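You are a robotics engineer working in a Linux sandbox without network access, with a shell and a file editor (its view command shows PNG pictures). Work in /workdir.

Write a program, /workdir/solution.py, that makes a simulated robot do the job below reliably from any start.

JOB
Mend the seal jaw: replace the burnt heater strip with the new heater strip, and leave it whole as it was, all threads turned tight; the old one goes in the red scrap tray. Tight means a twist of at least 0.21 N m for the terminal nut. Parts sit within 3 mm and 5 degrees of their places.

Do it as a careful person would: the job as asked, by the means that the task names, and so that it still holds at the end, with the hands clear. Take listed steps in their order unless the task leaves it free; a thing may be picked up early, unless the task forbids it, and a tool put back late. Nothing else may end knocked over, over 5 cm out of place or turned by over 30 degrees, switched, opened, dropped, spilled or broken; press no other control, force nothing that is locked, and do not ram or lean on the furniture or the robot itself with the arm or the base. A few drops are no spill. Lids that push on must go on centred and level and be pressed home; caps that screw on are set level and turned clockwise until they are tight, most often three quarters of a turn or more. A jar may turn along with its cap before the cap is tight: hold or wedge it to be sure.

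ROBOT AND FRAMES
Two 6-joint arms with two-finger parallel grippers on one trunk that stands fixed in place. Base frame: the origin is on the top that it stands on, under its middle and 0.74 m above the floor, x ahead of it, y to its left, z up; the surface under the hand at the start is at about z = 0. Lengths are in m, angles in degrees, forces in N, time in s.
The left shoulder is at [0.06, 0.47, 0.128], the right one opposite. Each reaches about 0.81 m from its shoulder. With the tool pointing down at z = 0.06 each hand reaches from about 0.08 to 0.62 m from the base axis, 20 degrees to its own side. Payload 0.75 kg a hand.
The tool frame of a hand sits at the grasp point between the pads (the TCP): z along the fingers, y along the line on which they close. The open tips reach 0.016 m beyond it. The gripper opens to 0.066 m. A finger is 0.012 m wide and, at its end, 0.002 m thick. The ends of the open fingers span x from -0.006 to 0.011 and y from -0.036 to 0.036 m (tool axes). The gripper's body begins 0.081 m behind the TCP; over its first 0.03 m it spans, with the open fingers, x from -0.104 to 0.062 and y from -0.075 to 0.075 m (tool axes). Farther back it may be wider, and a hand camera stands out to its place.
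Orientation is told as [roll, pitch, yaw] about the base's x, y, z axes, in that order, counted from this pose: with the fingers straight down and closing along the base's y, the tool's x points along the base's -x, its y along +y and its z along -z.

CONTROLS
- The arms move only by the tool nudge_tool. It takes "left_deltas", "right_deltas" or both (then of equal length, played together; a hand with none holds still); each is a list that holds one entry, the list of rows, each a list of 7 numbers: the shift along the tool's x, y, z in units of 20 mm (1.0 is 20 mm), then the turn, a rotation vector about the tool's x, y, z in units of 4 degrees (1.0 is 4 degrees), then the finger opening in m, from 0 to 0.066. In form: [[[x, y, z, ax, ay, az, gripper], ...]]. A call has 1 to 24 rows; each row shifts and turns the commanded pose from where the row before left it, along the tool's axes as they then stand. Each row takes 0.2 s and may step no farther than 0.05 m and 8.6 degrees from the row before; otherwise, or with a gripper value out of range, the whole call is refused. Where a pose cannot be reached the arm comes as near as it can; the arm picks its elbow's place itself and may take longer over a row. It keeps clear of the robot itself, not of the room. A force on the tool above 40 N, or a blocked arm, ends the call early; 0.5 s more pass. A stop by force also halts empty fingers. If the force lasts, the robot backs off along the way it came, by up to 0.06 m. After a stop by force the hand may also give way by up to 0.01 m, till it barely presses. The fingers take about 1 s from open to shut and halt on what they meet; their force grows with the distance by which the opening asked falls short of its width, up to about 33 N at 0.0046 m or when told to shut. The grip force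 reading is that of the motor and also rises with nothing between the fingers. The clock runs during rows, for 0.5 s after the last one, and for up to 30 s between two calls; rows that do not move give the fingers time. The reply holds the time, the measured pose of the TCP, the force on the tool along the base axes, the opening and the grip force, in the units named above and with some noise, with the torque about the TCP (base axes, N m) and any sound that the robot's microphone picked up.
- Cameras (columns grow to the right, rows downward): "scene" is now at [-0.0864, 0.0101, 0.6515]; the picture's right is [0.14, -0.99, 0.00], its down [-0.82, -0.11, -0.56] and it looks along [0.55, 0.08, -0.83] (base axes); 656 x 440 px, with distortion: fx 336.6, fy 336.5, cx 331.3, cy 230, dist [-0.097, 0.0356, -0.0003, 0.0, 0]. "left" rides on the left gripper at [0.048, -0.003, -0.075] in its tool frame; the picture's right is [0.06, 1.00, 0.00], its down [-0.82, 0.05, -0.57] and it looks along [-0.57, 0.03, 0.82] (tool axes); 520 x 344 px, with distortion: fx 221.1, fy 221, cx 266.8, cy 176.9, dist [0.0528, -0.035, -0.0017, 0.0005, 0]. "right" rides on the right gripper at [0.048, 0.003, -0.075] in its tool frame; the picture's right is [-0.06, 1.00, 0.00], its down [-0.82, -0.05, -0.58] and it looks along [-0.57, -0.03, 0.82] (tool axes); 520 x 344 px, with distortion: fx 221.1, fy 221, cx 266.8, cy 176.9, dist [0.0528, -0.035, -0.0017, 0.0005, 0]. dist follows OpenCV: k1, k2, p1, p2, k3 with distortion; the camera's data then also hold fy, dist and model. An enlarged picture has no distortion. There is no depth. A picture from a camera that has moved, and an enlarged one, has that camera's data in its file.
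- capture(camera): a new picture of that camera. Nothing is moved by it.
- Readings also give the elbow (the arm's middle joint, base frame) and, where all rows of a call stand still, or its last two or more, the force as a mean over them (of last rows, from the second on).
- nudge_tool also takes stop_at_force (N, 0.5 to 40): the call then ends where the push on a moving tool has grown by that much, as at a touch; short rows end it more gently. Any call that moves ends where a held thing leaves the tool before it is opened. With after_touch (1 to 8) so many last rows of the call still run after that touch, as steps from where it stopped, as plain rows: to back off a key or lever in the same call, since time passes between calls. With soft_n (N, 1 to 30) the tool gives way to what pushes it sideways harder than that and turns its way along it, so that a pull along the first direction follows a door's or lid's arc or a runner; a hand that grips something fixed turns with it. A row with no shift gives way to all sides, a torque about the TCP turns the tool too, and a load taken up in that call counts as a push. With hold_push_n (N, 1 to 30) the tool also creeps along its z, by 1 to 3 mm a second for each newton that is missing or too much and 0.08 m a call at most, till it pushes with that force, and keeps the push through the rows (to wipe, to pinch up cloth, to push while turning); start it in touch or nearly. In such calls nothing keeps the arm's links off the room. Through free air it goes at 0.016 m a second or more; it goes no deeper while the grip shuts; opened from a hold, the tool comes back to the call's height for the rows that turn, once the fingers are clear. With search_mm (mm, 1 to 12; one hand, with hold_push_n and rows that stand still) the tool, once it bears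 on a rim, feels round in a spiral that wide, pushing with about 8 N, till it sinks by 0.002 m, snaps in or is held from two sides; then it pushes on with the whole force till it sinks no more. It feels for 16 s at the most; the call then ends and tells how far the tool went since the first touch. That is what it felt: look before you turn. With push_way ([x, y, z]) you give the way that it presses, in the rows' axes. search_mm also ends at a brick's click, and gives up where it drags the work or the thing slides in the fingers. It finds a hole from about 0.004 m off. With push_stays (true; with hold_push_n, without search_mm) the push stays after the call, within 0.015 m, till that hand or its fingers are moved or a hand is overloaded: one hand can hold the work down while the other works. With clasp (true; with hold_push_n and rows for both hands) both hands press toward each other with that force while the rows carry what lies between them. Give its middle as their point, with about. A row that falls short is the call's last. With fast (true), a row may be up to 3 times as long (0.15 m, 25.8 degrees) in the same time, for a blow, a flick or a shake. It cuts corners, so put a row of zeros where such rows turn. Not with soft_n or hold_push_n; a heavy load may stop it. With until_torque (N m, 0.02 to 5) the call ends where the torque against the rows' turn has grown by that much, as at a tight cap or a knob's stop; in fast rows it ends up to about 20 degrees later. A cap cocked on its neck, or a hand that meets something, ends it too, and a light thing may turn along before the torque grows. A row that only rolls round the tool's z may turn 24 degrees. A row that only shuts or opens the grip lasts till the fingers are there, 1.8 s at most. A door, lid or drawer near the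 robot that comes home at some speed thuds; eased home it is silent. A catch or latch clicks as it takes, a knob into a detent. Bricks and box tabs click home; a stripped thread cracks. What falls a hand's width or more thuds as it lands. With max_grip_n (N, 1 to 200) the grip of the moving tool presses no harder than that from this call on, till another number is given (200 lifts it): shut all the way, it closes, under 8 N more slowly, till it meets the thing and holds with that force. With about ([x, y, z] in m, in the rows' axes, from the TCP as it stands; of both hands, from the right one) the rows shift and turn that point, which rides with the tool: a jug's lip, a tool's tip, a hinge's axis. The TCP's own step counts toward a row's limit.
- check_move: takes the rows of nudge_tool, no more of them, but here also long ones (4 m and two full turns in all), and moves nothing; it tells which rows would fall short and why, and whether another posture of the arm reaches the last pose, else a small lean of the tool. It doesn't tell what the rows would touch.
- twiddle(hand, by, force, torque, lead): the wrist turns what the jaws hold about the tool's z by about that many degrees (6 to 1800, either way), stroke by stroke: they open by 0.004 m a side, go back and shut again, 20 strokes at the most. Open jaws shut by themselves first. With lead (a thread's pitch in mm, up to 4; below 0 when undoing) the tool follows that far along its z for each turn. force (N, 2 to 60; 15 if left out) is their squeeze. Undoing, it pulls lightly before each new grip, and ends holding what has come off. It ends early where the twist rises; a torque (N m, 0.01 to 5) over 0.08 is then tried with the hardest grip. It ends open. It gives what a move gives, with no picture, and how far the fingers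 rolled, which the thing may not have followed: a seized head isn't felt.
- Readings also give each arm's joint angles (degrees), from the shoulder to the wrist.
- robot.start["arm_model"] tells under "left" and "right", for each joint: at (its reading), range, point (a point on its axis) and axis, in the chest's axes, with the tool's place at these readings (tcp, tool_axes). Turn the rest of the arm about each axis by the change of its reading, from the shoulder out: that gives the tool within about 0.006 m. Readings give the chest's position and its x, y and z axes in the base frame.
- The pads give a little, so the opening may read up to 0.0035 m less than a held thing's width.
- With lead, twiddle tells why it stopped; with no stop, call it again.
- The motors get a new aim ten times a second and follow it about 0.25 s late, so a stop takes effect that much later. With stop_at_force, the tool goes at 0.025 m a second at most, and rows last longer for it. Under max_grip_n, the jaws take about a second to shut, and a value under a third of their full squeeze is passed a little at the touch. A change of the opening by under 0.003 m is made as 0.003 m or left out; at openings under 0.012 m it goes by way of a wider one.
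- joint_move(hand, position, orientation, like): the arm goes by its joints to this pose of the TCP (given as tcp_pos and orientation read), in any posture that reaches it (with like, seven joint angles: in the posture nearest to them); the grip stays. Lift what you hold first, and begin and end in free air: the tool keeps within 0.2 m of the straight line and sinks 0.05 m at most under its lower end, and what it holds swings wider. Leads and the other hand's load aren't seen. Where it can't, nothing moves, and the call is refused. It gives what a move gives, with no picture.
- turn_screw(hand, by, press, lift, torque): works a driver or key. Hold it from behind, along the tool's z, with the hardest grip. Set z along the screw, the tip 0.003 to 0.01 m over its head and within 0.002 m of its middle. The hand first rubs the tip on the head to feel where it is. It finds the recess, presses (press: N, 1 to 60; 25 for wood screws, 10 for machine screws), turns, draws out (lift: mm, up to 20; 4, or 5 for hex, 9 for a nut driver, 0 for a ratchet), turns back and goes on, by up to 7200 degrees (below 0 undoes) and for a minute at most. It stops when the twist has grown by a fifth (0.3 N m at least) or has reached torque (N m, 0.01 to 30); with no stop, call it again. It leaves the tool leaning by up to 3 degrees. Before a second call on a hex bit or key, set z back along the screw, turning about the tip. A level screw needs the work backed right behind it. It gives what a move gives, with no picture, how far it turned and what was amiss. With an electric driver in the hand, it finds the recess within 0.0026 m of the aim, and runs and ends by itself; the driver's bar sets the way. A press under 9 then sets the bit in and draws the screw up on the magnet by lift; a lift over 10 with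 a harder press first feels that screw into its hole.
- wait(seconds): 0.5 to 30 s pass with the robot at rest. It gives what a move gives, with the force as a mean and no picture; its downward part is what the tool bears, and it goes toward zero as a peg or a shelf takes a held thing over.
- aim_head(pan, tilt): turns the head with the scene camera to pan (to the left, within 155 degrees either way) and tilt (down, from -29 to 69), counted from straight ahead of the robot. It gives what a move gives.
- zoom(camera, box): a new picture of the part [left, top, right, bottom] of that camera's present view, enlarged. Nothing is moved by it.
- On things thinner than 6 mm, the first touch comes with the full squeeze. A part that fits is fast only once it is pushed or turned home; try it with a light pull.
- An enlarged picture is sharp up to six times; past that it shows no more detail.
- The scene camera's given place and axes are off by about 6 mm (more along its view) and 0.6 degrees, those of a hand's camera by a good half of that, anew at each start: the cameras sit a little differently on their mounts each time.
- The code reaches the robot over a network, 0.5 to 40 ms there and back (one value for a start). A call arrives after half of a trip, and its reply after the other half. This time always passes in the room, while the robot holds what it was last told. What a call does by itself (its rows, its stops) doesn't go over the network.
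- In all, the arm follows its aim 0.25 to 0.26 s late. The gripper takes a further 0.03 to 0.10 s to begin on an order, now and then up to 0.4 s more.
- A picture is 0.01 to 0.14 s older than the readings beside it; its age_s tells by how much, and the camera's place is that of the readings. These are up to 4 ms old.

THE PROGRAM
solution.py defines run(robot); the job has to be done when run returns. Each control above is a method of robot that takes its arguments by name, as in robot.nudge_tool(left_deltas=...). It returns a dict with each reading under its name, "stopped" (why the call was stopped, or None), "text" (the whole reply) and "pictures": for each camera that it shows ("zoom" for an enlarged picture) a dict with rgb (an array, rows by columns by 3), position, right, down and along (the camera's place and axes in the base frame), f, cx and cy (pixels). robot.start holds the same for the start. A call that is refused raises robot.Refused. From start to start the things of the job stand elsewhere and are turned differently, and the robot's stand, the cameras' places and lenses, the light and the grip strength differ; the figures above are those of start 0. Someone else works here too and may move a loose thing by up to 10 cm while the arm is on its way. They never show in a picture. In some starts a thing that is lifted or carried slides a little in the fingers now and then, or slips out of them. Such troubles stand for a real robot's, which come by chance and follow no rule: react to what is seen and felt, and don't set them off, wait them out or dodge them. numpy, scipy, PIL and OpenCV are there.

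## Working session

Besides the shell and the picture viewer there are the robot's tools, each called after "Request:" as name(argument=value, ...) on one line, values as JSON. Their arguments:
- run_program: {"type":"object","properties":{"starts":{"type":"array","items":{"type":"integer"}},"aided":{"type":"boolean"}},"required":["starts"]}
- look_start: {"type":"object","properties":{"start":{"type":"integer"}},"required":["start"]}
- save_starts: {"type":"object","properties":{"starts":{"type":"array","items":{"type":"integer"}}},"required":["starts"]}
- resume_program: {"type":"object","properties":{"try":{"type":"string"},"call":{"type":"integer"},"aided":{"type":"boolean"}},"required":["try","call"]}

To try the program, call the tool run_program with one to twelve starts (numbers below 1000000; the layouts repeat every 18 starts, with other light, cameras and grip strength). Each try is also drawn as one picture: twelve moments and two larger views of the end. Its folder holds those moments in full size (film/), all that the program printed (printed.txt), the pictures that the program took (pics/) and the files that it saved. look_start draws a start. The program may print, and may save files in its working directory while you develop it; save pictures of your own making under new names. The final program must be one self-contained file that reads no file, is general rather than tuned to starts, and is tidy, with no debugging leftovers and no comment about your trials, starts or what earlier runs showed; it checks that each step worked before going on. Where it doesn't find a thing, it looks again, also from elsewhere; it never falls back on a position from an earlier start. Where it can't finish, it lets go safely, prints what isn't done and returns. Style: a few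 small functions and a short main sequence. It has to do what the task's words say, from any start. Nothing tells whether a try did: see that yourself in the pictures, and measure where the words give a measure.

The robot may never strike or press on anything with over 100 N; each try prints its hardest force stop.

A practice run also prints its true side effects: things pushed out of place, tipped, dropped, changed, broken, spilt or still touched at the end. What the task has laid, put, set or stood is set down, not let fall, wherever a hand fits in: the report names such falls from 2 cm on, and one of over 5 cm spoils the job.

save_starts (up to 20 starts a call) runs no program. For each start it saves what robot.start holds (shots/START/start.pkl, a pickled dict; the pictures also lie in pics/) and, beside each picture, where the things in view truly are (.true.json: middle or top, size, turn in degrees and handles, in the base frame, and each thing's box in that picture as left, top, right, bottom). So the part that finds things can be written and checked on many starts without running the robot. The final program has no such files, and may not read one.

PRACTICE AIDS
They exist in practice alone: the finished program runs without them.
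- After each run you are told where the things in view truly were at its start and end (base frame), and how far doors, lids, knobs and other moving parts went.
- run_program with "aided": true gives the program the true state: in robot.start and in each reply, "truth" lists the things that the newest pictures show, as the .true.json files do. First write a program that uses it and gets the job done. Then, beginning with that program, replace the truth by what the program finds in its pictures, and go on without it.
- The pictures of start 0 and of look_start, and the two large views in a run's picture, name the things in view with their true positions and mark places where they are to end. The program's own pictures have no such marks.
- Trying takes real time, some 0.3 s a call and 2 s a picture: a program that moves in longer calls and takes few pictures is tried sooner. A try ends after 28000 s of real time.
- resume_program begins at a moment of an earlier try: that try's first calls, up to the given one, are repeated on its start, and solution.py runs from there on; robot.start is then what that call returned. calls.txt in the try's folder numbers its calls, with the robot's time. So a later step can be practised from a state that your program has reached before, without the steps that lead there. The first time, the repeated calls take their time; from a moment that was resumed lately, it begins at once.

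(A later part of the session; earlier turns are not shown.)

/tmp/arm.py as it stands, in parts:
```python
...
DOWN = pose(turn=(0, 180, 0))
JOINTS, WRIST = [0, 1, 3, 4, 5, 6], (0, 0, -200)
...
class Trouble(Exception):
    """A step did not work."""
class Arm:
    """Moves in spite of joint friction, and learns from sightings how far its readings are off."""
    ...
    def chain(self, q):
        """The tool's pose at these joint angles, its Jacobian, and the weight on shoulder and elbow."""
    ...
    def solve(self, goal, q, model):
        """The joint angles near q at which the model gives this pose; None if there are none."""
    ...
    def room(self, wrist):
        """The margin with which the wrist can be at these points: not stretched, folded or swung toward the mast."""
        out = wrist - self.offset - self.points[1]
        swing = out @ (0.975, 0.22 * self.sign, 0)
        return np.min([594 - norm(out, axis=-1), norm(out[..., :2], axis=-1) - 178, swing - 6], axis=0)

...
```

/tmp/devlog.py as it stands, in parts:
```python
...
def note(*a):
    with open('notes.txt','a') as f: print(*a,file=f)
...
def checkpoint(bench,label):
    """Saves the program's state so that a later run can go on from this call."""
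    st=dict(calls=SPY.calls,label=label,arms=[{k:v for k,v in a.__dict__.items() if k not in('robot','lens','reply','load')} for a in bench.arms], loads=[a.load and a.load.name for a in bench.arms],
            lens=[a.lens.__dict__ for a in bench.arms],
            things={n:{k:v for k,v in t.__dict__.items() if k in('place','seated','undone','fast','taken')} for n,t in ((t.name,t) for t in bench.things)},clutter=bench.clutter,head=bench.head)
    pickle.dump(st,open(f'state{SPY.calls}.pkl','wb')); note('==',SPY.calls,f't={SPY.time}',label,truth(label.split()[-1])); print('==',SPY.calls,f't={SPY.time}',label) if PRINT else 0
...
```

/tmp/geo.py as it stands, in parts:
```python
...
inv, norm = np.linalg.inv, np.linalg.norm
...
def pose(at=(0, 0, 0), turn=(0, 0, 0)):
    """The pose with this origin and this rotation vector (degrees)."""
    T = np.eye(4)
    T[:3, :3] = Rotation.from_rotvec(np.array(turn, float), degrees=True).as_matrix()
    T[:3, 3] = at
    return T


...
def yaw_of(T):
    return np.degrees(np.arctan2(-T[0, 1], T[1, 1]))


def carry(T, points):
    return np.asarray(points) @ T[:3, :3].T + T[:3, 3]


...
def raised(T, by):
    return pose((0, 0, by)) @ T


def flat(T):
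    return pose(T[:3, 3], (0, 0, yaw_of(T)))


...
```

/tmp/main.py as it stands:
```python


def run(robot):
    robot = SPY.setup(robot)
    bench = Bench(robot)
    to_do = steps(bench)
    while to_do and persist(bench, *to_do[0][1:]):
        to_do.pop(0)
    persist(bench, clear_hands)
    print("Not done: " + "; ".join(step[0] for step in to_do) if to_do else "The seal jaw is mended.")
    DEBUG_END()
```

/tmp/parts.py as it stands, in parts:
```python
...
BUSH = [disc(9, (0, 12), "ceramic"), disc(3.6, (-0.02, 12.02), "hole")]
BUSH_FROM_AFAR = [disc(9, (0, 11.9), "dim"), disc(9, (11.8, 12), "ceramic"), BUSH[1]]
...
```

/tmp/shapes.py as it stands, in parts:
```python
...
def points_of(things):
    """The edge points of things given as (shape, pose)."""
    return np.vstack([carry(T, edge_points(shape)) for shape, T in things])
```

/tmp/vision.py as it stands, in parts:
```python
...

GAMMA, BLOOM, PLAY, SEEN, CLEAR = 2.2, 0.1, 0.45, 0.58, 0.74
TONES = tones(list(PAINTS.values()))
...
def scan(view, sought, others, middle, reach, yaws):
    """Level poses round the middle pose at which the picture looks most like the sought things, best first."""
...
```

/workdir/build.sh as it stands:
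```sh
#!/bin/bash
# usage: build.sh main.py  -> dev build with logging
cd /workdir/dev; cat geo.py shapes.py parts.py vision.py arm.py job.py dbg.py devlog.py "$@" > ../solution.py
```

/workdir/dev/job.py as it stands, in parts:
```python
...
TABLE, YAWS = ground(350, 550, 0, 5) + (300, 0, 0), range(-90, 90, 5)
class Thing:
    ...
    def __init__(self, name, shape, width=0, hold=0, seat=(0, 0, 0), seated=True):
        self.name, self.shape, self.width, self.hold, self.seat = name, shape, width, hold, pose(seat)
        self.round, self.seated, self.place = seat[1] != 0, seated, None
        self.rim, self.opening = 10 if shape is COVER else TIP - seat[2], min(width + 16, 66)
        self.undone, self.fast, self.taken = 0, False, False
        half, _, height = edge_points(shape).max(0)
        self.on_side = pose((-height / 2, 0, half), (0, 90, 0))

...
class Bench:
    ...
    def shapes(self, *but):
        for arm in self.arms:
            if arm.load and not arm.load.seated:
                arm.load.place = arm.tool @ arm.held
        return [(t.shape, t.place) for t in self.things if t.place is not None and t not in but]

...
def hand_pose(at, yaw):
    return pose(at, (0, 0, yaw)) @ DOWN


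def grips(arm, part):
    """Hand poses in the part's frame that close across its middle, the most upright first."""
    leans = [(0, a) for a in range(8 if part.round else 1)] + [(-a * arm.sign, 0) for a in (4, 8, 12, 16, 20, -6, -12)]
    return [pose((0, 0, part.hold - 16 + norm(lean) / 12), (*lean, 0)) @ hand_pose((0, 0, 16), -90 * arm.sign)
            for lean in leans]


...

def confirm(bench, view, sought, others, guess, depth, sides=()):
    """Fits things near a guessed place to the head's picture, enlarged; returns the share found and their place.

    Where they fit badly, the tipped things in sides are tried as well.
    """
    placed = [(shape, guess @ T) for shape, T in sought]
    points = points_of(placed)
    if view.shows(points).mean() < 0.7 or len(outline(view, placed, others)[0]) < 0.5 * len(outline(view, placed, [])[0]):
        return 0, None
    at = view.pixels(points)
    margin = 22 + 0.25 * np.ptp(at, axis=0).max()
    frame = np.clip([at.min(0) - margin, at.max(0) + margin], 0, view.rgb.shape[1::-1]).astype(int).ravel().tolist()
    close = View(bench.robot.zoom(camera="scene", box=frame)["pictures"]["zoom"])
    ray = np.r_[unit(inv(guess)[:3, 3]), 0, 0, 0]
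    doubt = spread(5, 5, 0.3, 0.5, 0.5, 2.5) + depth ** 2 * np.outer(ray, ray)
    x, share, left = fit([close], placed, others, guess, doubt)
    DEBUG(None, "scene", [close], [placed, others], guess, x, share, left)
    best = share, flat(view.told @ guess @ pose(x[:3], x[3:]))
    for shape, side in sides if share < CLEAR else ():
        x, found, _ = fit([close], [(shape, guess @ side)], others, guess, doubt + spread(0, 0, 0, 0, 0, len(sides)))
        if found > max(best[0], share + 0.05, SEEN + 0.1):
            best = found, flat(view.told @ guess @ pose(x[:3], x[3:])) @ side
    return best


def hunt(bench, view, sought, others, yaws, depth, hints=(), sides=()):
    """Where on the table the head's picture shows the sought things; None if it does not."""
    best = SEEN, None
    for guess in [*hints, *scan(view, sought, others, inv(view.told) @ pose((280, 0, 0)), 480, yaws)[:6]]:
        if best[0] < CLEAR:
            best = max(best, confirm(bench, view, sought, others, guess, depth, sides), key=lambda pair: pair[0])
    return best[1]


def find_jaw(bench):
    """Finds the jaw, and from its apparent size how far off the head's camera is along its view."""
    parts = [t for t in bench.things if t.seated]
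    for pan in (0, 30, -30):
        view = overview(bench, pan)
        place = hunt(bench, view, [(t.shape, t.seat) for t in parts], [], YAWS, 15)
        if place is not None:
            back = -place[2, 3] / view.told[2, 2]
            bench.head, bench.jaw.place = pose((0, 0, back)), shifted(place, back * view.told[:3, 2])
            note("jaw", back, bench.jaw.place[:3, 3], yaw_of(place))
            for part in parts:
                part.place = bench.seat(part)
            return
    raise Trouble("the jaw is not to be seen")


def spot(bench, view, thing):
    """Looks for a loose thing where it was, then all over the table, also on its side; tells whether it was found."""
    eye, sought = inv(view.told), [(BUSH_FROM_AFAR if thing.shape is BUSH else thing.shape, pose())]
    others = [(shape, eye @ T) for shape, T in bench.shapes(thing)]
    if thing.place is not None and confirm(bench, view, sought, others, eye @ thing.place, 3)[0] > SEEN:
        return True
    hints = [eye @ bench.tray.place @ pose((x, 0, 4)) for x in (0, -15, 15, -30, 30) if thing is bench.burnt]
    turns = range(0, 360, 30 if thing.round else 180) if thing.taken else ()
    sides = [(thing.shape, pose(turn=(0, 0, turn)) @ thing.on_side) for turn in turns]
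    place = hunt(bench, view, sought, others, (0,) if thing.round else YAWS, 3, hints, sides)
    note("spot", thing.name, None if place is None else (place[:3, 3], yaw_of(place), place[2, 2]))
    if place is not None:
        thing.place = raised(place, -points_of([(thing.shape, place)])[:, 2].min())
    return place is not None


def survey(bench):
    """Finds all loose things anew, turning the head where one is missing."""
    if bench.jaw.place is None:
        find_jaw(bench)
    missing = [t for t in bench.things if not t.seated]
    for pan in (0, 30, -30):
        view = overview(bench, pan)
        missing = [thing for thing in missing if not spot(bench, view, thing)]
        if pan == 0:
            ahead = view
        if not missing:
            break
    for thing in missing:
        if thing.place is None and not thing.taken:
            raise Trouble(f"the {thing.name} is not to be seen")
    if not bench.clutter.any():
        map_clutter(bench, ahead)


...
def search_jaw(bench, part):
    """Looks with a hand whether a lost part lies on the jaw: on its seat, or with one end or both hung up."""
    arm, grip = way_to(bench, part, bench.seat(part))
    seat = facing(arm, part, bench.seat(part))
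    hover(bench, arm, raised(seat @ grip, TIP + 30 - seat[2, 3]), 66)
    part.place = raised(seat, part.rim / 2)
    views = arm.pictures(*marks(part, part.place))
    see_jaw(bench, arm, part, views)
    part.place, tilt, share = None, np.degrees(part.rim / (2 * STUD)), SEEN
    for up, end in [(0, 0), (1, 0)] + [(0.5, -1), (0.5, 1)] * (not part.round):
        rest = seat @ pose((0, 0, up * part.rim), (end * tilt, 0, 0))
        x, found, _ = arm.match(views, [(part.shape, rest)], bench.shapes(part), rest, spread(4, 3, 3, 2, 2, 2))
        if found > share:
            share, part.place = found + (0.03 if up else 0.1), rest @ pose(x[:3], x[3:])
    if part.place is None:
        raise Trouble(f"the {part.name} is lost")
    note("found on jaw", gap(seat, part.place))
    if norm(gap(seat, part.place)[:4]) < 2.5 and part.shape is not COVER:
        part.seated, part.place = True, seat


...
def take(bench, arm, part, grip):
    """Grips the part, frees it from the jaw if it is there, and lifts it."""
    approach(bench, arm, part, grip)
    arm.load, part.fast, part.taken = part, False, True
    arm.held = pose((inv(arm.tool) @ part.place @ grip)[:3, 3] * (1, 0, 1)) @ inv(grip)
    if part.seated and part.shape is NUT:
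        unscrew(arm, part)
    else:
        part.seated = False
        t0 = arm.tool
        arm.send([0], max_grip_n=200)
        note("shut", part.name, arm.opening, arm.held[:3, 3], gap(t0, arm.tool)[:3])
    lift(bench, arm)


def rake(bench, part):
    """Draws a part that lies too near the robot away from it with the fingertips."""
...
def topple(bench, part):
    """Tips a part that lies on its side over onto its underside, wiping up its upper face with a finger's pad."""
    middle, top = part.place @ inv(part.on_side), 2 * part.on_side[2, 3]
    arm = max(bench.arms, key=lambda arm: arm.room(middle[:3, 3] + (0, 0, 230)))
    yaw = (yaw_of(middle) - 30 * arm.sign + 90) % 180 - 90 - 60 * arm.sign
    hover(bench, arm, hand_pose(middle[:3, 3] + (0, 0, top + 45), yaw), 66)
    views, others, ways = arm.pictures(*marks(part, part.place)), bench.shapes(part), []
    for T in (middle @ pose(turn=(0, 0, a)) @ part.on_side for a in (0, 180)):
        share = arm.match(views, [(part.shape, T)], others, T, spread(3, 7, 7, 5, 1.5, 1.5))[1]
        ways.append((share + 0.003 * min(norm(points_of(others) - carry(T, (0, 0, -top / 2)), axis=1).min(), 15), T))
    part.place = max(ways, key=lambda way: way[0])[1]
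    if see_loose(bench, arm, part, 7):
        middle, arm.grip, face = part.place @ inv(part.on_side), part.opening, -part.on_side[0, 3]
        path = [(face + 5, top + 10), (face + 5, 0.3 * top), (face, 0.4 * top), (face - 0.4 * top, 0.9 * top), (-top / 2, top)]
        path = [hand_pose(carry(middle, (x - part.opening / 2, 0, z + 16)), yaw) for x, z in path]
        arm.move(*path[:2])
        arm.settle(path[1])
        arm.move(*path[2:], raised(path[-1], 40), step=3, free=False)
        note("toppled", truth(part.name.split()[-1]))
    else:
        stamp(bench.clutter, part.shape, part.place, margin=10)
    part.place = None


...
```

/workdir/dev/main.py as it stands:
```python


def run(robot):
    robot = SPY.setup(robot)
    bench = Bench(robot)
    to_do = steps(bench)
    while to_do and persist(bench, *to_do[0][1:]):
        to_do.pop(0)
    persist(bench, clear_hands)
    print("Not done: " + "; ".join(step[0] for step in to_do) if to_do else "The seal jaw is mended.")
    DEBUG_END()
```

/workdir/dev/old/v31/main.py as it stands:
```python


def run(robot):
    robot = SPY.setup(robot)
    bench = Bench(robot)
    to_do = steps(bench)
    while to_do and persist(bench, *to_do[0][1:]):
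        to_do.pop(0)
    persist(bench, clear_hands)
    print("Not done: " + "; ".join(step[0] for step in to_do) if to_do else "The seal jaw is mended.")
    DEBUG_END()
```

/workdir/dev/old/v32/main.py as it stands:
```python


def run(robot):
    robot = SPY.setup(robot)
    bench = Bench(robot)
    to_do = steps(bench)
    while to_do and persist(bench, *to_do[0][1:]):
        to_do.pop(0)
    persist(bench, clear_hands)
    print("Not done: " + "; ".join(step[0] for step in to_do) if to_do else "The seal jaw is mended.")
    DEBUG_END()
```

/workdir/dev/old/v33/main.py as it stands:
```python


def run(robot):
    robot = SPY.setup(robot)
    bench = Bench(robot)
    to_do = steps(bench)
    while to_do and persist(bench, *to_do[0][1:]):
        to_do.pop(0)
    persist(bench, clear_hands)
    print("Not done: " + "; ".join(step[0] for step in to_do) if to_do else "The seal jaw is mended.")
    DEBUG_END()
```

```bash
cd /workdir; for d in runs/*_start0 runs/*_start18 runs/*_start108; do [ -f $d/notes.txt ] && echo $d && grep -h "^fetch" $d/notes.txt | cut -c7-60 | tr '\n' ';' && echo; done; cat dev/off.py | head -40; python3 - <<'E'
import pickle,glob,re,numpy as np,sys,os
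sys.path.insert(0,'/workdir/dev')
g={}
exec(open('/workdir/dev/geo.py').read()+open('/workdir/dev/shapes.py').read()+open('/workdir/dev/parts.py').read()+open('/workdir/dev/vision.py').read()+open('/workdir/dev/arm.py').read(),g)
globals().update(g)
L={0:(150,50),1:(200,-100),3:(200,-100),2:(300,50),6:(300,50),4:(250,-50),8:(250,-50),10:(250,-50),5:(250,50),11:(250,50),7:(300,0),9:(300,-100),13:(300,-100),12:(200,50),14:(200,0),15:(300,-50),16:(250,-100),17:(250,-100)}
out=[];seen=set()
for d in sorted(glob.glob('/workdir/runs/0[2-5]*'))[::-1]:
    n=int(d.split('start')[1]); fs=sorted(glob.glob(d+'/state*.pkl'),key=lambda f:int(re.findall(r'state(\d+)',f)[0]))
    if len(fs)<9 or n in seen: continue
    st=pickle.load(open(fs[8],'rb')); jaw=st['things']['jaw']['place']; row=[]
    try:
      for a in st['arms']:
        arm=Arm.__new__(Arm); arm.__dict__.update(a)
        y=100*arm.sign; arm.error=arm.lessons[y][0]
        goal=jaw@pose((0,y,84),(0,0,-90*arm.sign))@DOWN
        q=arm.solve(goal,arm.q,arm.true); w=carry(arm.chain(q)[0],WRIST)
        true=np.array([L[n%18][0],L[n%18][1]+y,284]); row.append((w-true)@(0.975,0.22*arm.sign,0))
    except Exception as e: continue
    seen.add(n); out.append(row+[jaw[0,3]-L[n%18][0]])
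out=np.array(out); print(len(out),out.mean(0),out.std(0),out.min(0),out.max(0)); print(np.sort(out[:,:2].ravel()).round())
E
```

```text
runs/019_start0
new strip left [ -0.  -0. -90.];new strip left [ -0.  -0. -90.];
runs/020_start0
left nut left [ -0.  -0. -90.];left nut left [ -0.  -0. -90.];left nut left [ -0.  -0. -90.];left nut left [ -0.  -0. -90.];left nut left [ -0.  -0. -90.];
runs/021_start0
left nut left [ -0.  -0. -90.];left bush left [ -0.  -0. -90.];right nut right [ 3.14  3.14 89.96];right nut right [ 4.71  4.71 89.91];right nut right [ 4.71  4.71 89.91];right nut right [ 4.71  4.71 89.91];right nut right [ 4.71  4.71 89.91];
runs/022_start0
left nut left [ -0.  -0. -90.];left bush left [ -0.  -0. -90.];right nut right [ 3.14  3.14 89.96];right nut right [ 4.71  4.71 89.91];
runs/025_start0
left nut left [ -0.  -0. -90.];left bush left [ -0.  -0. -90.];right nut right [ 2.36  2.36 89.98];right nut right [ 3.93  3.93 89.94];right bush right [ 3.93  3.93 89.94];
runs/028_start0
left nut left [ -0.  -0. -90.];left bush left [ -0.  -0. -90.];right nut right [ 4.71  4.71 89.91];right bush right [ 5.5   5.5  89.88];frame left [ -3.14  -3.14 -89.96];cover left [ -3.14  -3.14 -89.96];burnt strip left [ -3.14  -3.14 -89.96];new strip left [ -3.14  -3.14 -89.96];cover left [ -3.14  -3.14 -89.96];frame left [ -3.14  -3.14 -89.96];right bush right [ 4.71  4.71 89.91];left bush left [ -0.  -0. -90.];right nut right [ 5.5   5.5  89.88];right nut right [ 5.5   5.5  89.88];left nut left [ -0.  -0. -90.];
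runs/030_start18
left nut left [ -0.  -0. -90.];left bush left [ -0.  -0. -90.];right nut right [ 4.71  4.71 89.91];right bush right [ 4.71  4.71 89.91];frame left [ -6.28  -6.28 -89.84];cover left [ -6.28  -6.28 -89.84];burnt strip left [ -6.28  -6.28 -89.84];new strip left [ -3.14  -3.14 -89.96];cover left [ -0.  -0. -90.];frame left [ -0.  -0. -90.];right bush right [ 4.71  4.71 89.91];left bush left [ -0.  -0. -90.];right nut right [ 5.5   5.5  89.88];left nut left [ -0.  -0. -90.];
runs/035_start108
left nut left [ -0.  -0. -90.];left bush left [ -0.  -0. -90.];right nut right [ 5.5   5.5  89.88];right nut right [ 5.5   5.5  89.88];
import pickle,sys
for f in 'geo shapes parts vision arm job dbg'.split(): exec(open(f'/workdir/dev/{f}.py').read())
def mkview(d):
    v=View.__new__(View); v.__dict__.update(d); v.rgb=v.rgb.astype(np.float32); v.tones=tones(v.rgb); return v
def loadlog(*runs): return [e for r in runs for e in pickle.load(open(f'/workdir/runs/{r}/log.pkl','rb'))['log']]
def groups(e): return [[(globals()[n] if n!='?' else fingers(e['opening']),T) for n,T in g] for g in e['seen']]
def mkarm(k,side):
    class R: start=pickle.load(open(f'/workdir/shots/{k}/start.pkl','rb'))
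    return Arm(R,side)
46 [ 0.61893189 -0.36806509  0.22453018] [6.93091489 6.32508761 7.43694678] [-11.76647134 -16.15869051 -16.40424717] [13.89511836 12.40046504 14.46984121]
[-16. -16. -12. -12. -11. -11. -10. -10. -10. -10.  -8.  -8.  -7.  -7.
  -7.  -6.  -6.  -6.  -4.  -4.  -4.  -4.  -4.  -4.  -4.  -4.  -4.  -3.
  -3.  -3.  -3.  -2.  -2.  -2.  -2.  -2.  -2.  -2.  -1.  -1.  -1.  -1.
  -1.  -0.  -0.  -0.   0.   1.   1.   1.   1.   1.   1.   2.   2.   2.
   2.   2.   2.   2.   2.   3.   3.   3.   3.   4.   4.   4.   5.   5.
   6.   6.   6.   7.   7.   7.   7.   7.   7.   7.   7.   8.   8.   9.
  10.  10.  12.  12.  12.  12.  13.  14.]
```

```bash
cd /workdir; python3 - <<'E'
p='dev/job.py'; s=open(p).read()
def rep(a,b):
    global s
    assert s.count(a)==1,(a,s.count(a)); s=s.replace(a,b)
rep('''    leans = [(0, a) for a in range(8 if part.round else 1)] + [(-a * arm.sign, 0) for a in (4, 8, 12, 16, 20, -6, -12)]
    return [pose((0, 0, part.hold - 16 + norm(lean) / 12), (*lean, 0)) @ hand_pose((0, 0, 16), -90 * arm.sign)
            for lean in leans]''','''    leans = [(0, b) for b in range(8 if part.round else 1)] + [(a, 0) for a in (4, 8, 12, 16, 20, -6, -12)]
    leans += [(0, 8.5), (0, 10)] if part.round else [(20, 1.5), (20, 3), (20, 5)]
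    return [pose((0, 0, part.hold - 16 + np.hypot(a, b) / 12), (-a * arm.sign, b, 0)) @ hand_pose((0, 0, 16), -90 * arm.sign)
            for a, b in leans]''')
rep("self.undone, self.fast, self.taken = 0, False, False","self.undone, self.fast, self.taken, self.lost = 0, False, False, False")
rep("def confirm(bench, view, sought, others, guess, depth, sides=()):","def confirm(bench, view, sought, others, guess, depth, sides=()):")
rep('''        if found > max(best[0], share + 0.05, SEEN + 0.1):
            best = found, flat(view.told @ guess @ pose(x[:3], x[3:])) @ side
''','''        if found - 0.05 > best[0]:
            best = found - 0.05, flat(view.told @ guess @ pose(x[:3], x[3:])) @ side
''')
rep('''def hunt(bench, view, sought, others, yaws, depth, hints=(), sides=()):
    """Where on the table the head's picture shows the sought things; None if it does not."""
    best = SEEN, None
    for guess in [*hints, *scan(view, sought, others, inv(view.told) @ pose((280, 0, 0)), 480, yaws)[:6]]:
        if best[0] < CLEAR:
            best = max(best, confirm(bench, view, sought, others, guess, depth, sides), key=lambda pair: pair[0])
    return best[1]
''','''def hunt(bench, view, sought, others, yaws, depth, hints=(), sides=()):
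    """How clearly, and where on the table, the head's picture shows the sought things."""
    best = 0, None
    for guess in [*hints, *scan(view, sought, others, inv(view.told) @ pose((280, 0, 0)), 480, yaws)[:6]]:
        if best[0] < SURE:
            best = max(best, confirm(bench, view, sought, others, guess, depth, sides), key=lambda pair: pair[0])
    return best
''')
rep('''        place = hunt(bench, view, [(t.shape, t.seat) for t in parts], [], YAWS, 15)
        if place is not None:''','''        share, place = hunt(bench, view, [(t.shape, t.seat) for t in parts], [], YAWS, 15)
        if share > SEEN:''')
rep("for shape, side in sides if share < CLEAR else ():","for shape, side in sides if share < SURE else ():")
a=s.index('def spot('); b=s.index('def survey(')
s=s[:a]+'''def in_tray(bench, view, thing, sought):
    """Poses in the scrap tray at which a thing that has been carried may have fallen, in the camera's axes."""
    bed = inv(view.told) @ raised(bench.tray.place, 4)
    return scan(view, sought, [], bed, 125, (0,))[:4] if thing.round else [bed @ pose((x, 0, 0)) for x in (0, -15, 15, -30, 30)]


def spot(bench, view, thing):
    """Looks for a loose thing where it was, then everywhere; tells whether it was found.

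    A part that may have fallen on the jaw has to be seen beyond doubt as long as the jaw has not been searched.
    """
    eye, sought = inv(view.told), [(BUSH_FROM_AFAR if thing.shape is BUSH else thing.shape, pose())]
    others = [(shape, eye @ T) for shape, T in bench.shapes(thing)]
    if thing.place is not None and confirm(bench, view, sought, others, eye @ thing.place, 3)[0] > SEEN:
        return True
    hints = in_tray(bench, view, thing, sought) if thing.taken else ()
    sides = [(thing.shape, pose(turn=(0, 0, a)) @ thing.on_side) for a in range(0, 360 * thing.taken, 30 if thing.round else 180)]
    share, place = hunt(bench, view, sought, others, (0,) if thing.round else YAWS, 3, hints, sides)
    note("spot", thing.name, round(share, 2), None if place is None else (place[:3, 3], yaw_of(place), place[2, 2]))
    found = share > (SURE if thing.taken and not thing.lost else SEEN)
    if found:
        thing.place = raised(place, -points_of([(thing.shape, place)])[:, 2].min())
    return found


'''+s[b:]
rep('''    if part.place is None:
        raise Trouble(f"the {part.name} is lost")''','''    part.lost = part.place is None
    if part.lost:
        raise Trouble(f"the {part.name} is lost")''')
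rep("    arm.load, part.fast, part.taken = part, False, True","    arm.load, part.fast, part.taken, part.lost = part, False, True, False")
rep('''    arm = max(bench.arms, key=lambda arm: arm.room(middle[:3, 3] + (0, 0, 230)))
''','''    wrist = middle[:3, 3] + (0, 0, 230)
    arm = max(bench.arms, key=lambda arm: arm.room(wrist))
    if arm.room(wrist) < 25:
        return rake(bench, part)
''')
open(p,'w').write(s)
p='dev/vision.py'; s=open(p).read()
rep("GAMMA, BLOOM, PLAY, SEEN, CLEAR = 2.2, 0.1, 0.45, 0.58, 0.74","GAMMA, BLOOM, PLAY = 2.2, 0.1, 0.45\nSEEN, CLEAR, SURE = 0.58, 0.74, 0.8")
open(p,'w').write(s)
E
sed -i "s/if k in('place','seated','undone','fast','taken')/if k in('place','seated','undone','fast','taken','lost')/" dev/devlog.py
python3 - <<'E'
import glob,re,numpy as np,pickle,collections
# shares of accepted head fits by shape
d=collections.defaultdict(list)
for f in glob.glob('/workdir/runs/0[3-5]*/notes.txt'):
    L=open(f).read().split('\n')
    for a,b in zip(L,L[1:]):
        if (b.startswith('spot') and 'None' not in b or b.startswith('jaw')) and 'share' in a:
            d[a.split()[2]].append(float(a.split('share ')[1][:4]))
for k,v in d.items(): print(k,len(v),np.sort(v)[:14])
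E
```

```text
STRIP 51 [0.1  0.11 0.13 0.13 0.13 0.14 0.17 0.91 0.95 0.96 0.96 0.96 0.96 0.96]
BASE+BURNT+COVER+FRAME+B 36 [0.89 0.89 0.89 0.89 0.89 0.9  0.9  0.9  0.9  0.9  0.9  0.9  0.91 0.91]
TRAY 36 [0.85 0.88 0.9  0.91 0.91 0.91 0.91 0.92 0.92 0.92 0.92 0.92 0.92 0.92]
NUT 17 [0.79 0.79 0.79 0.81 0.81 0.81 0.82 0.82 0.83 1.   1.   1.   1.   1.  ]
BUSH_FROM_AFAR 33 [0.06 0.21 0.21 0.26 0.29 0.33 0.34 0.35 0.36 0.37 0.38 0.38 0.41 0.44]
BUSH 20 [0.   0.   0.02 0.06 0.11 0.21 0.28 0.3  0.33 0.6  0.71 0.72 0.74 0.75]
COVER 17 [0.01 0.01 0.01 0.01 0.01 0.22 0.94 0.95 0.96 0.96 0.96 0.97 0.97 0.97]
BURNT 1 [0.99]
FRAME 6 [0.87 0.96 0.96 0.99 1.   1.  ]
```

```bash
cd /workdir; cat > dev/e30.py <<'E'
def _room(self, wrist):
    out = wrist - self.offset - self.points[1]
    swing = out @ (0.975, 0.22 * self.sign, 0)
    return np.min([594 - norm(out, axis=-1), norm(out[..., :2], axis=-1) - 178, swing - 6 - EXTRA[0]], axis=0)
Arm.room=_room
EXTRA=[0]
_choose=choose_grip
def choose_grip(bench,part,*places):
    """forces the most extreme leans that are still on the list"""
    for e in (36,32,28,24,20,16,12,8,4,0):
        EXTRA[0]=e; way=_choose(bench,part,*places); EXTRA[0]=0
        if way: return way
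_run=run
def run(robot):
    global choose_grip
    if abs(robot.start['left_ft_force'][0]-FIRST)<1e-6: choose_grip=_choose
    _run(robot)
FIRST=1e9
E
./build.sh main.py e30.py
```

```text
(no output)
```

Request:
run_program(starts=[144,162], aided=true)

```text
start 144: the program ran to its end; ended at 831 s after 644 calls; force stops 0; side effects: none; picture: runs/053_start144/film.png
truly, at the start (base frame, m): new heater strip middle [0.148, -0.249, 0.005], turned -117.0 degrees; seal cover middle [0.15, 0.05, 0.047], turned -90.0 degrees; clamp frame middle [0.15, 0.05, 0.05], turned -90.0 degrees; terminal nut middle [0.15, 0.15, 0.073], turned -90.0 degrees; terminal nut middle [0.15, -0.05, 0.073], turned -90.0 degrees; red scrap tray top [0.26, 0.33, 0.004], turned -90.0 degrees; leaflet middle [0.446, -0.069, 0.133], turned -83.0 degrees; red scrap tray middle [0.26, 0.33, 0.015], turned -90.0 degrees
truly, at the end (base frame, m): seal cover middle [0.15, 0.05, 0.047], turned -90.0 degrees; clamp frame middle [0.149, 0.049, 0.05], turned -90.0 degrees; ceramic bush middle [0.148, 0.265, 0.006], turned -90.0 degrees; ceramic bush middle [0.23, -0.123, 0.006], turned -91.0 degrees; terminal nut middle [0.245, 0.134, 0.008], turned 123.0 degrees; terminal nut middle [0.205, -0.176, 0.008], turned 53.0 degrees; burnt heater strip middle [0.26, 0.334, 0.009], turned -90.0 degrees; red scrap tray top [0.26, 0.33, 0.004], turned -90.0 degrees; red scrap tray middle [0.26, 0.33, 0.015], turned -90.0 degrees; leaflet middle [0.446, -0.069, 0.133], turned -83.0 degrees
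Mishap: the right bush is not seen in the fingers.
Mishap: the right bush is not seen in the fingers.
Mishap: the right bush is not seen in the fingers.
Mishap: the right bush is not seen in the fingers.
Mishap: the right bush is not seen in the fingers.
Mishap: the right bush is not seen in the fingers.
Mishap: the right bush is not seen in the fingers.
Not done: put on the right bush; put on the left bush; put on the right nut; put on the left nut; check that the burnt strip is still in the tray
cost {'joint_move': (2, 2, 2), 'nudge_tool': (337, 1037, 813), 'capture': (109, 109, 0), 'zoom': (188, 159, 0), 'aim_head': (8, 12, 17)} real 1438

start 162: the program ran to its end; ended at 581 s after 407 calls; force stops 0; side effects: none; picture: runs/053_start162/film.png
truly, at the start (base frame, m): new heater strip middle [0.148, -0.249, 0.005], turned -117.0 degrees; seal cover middle [0.15, 0.05, 0.047], turned -90.0 degrees; clamp frame middle [0.15, 0.05, 0.05], turned -90.0 degrees; terminal nut middle [0.15, 0.15, 0.073], turned -90.0 degrees; terminal nut middle [0.15, -0.05, 0.073], turned -90.0 degrees; red scrap tray top [0.26, 0.33, 0.004], turned -90.0 degrees; leaflet middle [0.446, -0.069, 0.133], turned -83.0 degrees; red scrap tray middle [0.26, 0.33, 0.015], turned -90.0 degrees
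truly, at the end (base frame, m): new heater strip middle [0.293, -0.092, 0.005], turned -92.0 degrees; seal cover middle [0.452, 0.294, 0.011], turned -91.0 degrees; clamp frame middle [0.377, 0.317, 0.004], turned -90.0 degrees; ceramic bush middle [0.152, 0.265, 0.006], turned -90.0 degrees; ceramic bush middle [0.194, -0.235, 0.006], turned -90.0 degrees; terminal nut middle [0.245, 0.133, 0.008], turned -103.0 degrees; terminal nut middle [0.207, -0.18, 0.008], turned 54.0 degrees; burnt heater strip middle [0.26, 0.335, 0.009], turned -90.0 degrees; red scrap tray top [0.26, 0.33, 0.004], turned -90.0 degrees; red scrap tray middle [0.26, 0.33, 0.015], turned -90.0 degrees; leaflet middle [0.446, -0.069, 0.133], turned -83.0 degrees
Mishap: the new strip is not where it was.
Mishap: the new strip is not where it was.
Mishap: the new strip is not where it was.
Mishap: the new strip is not where it was.
Mishap: the new strip is not where it was.
Mishap: the new strip is not where it was.
Mishap: the new strip is not where it was.
Not done: put on the new strip; put on the cover; put on the frame; put on the right bush; put on the left bush; put on the right nut; put on the left nut; check that the burnt strip is still in the tray
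cost {'joint_move': (2, 2, 2), 'nudge_tool': (188, 617, 563), 'capture': (62, 66, 0), 'zoom': (147, 183, 0), 'aim_head': (8, 10, 16)} real 1001
```

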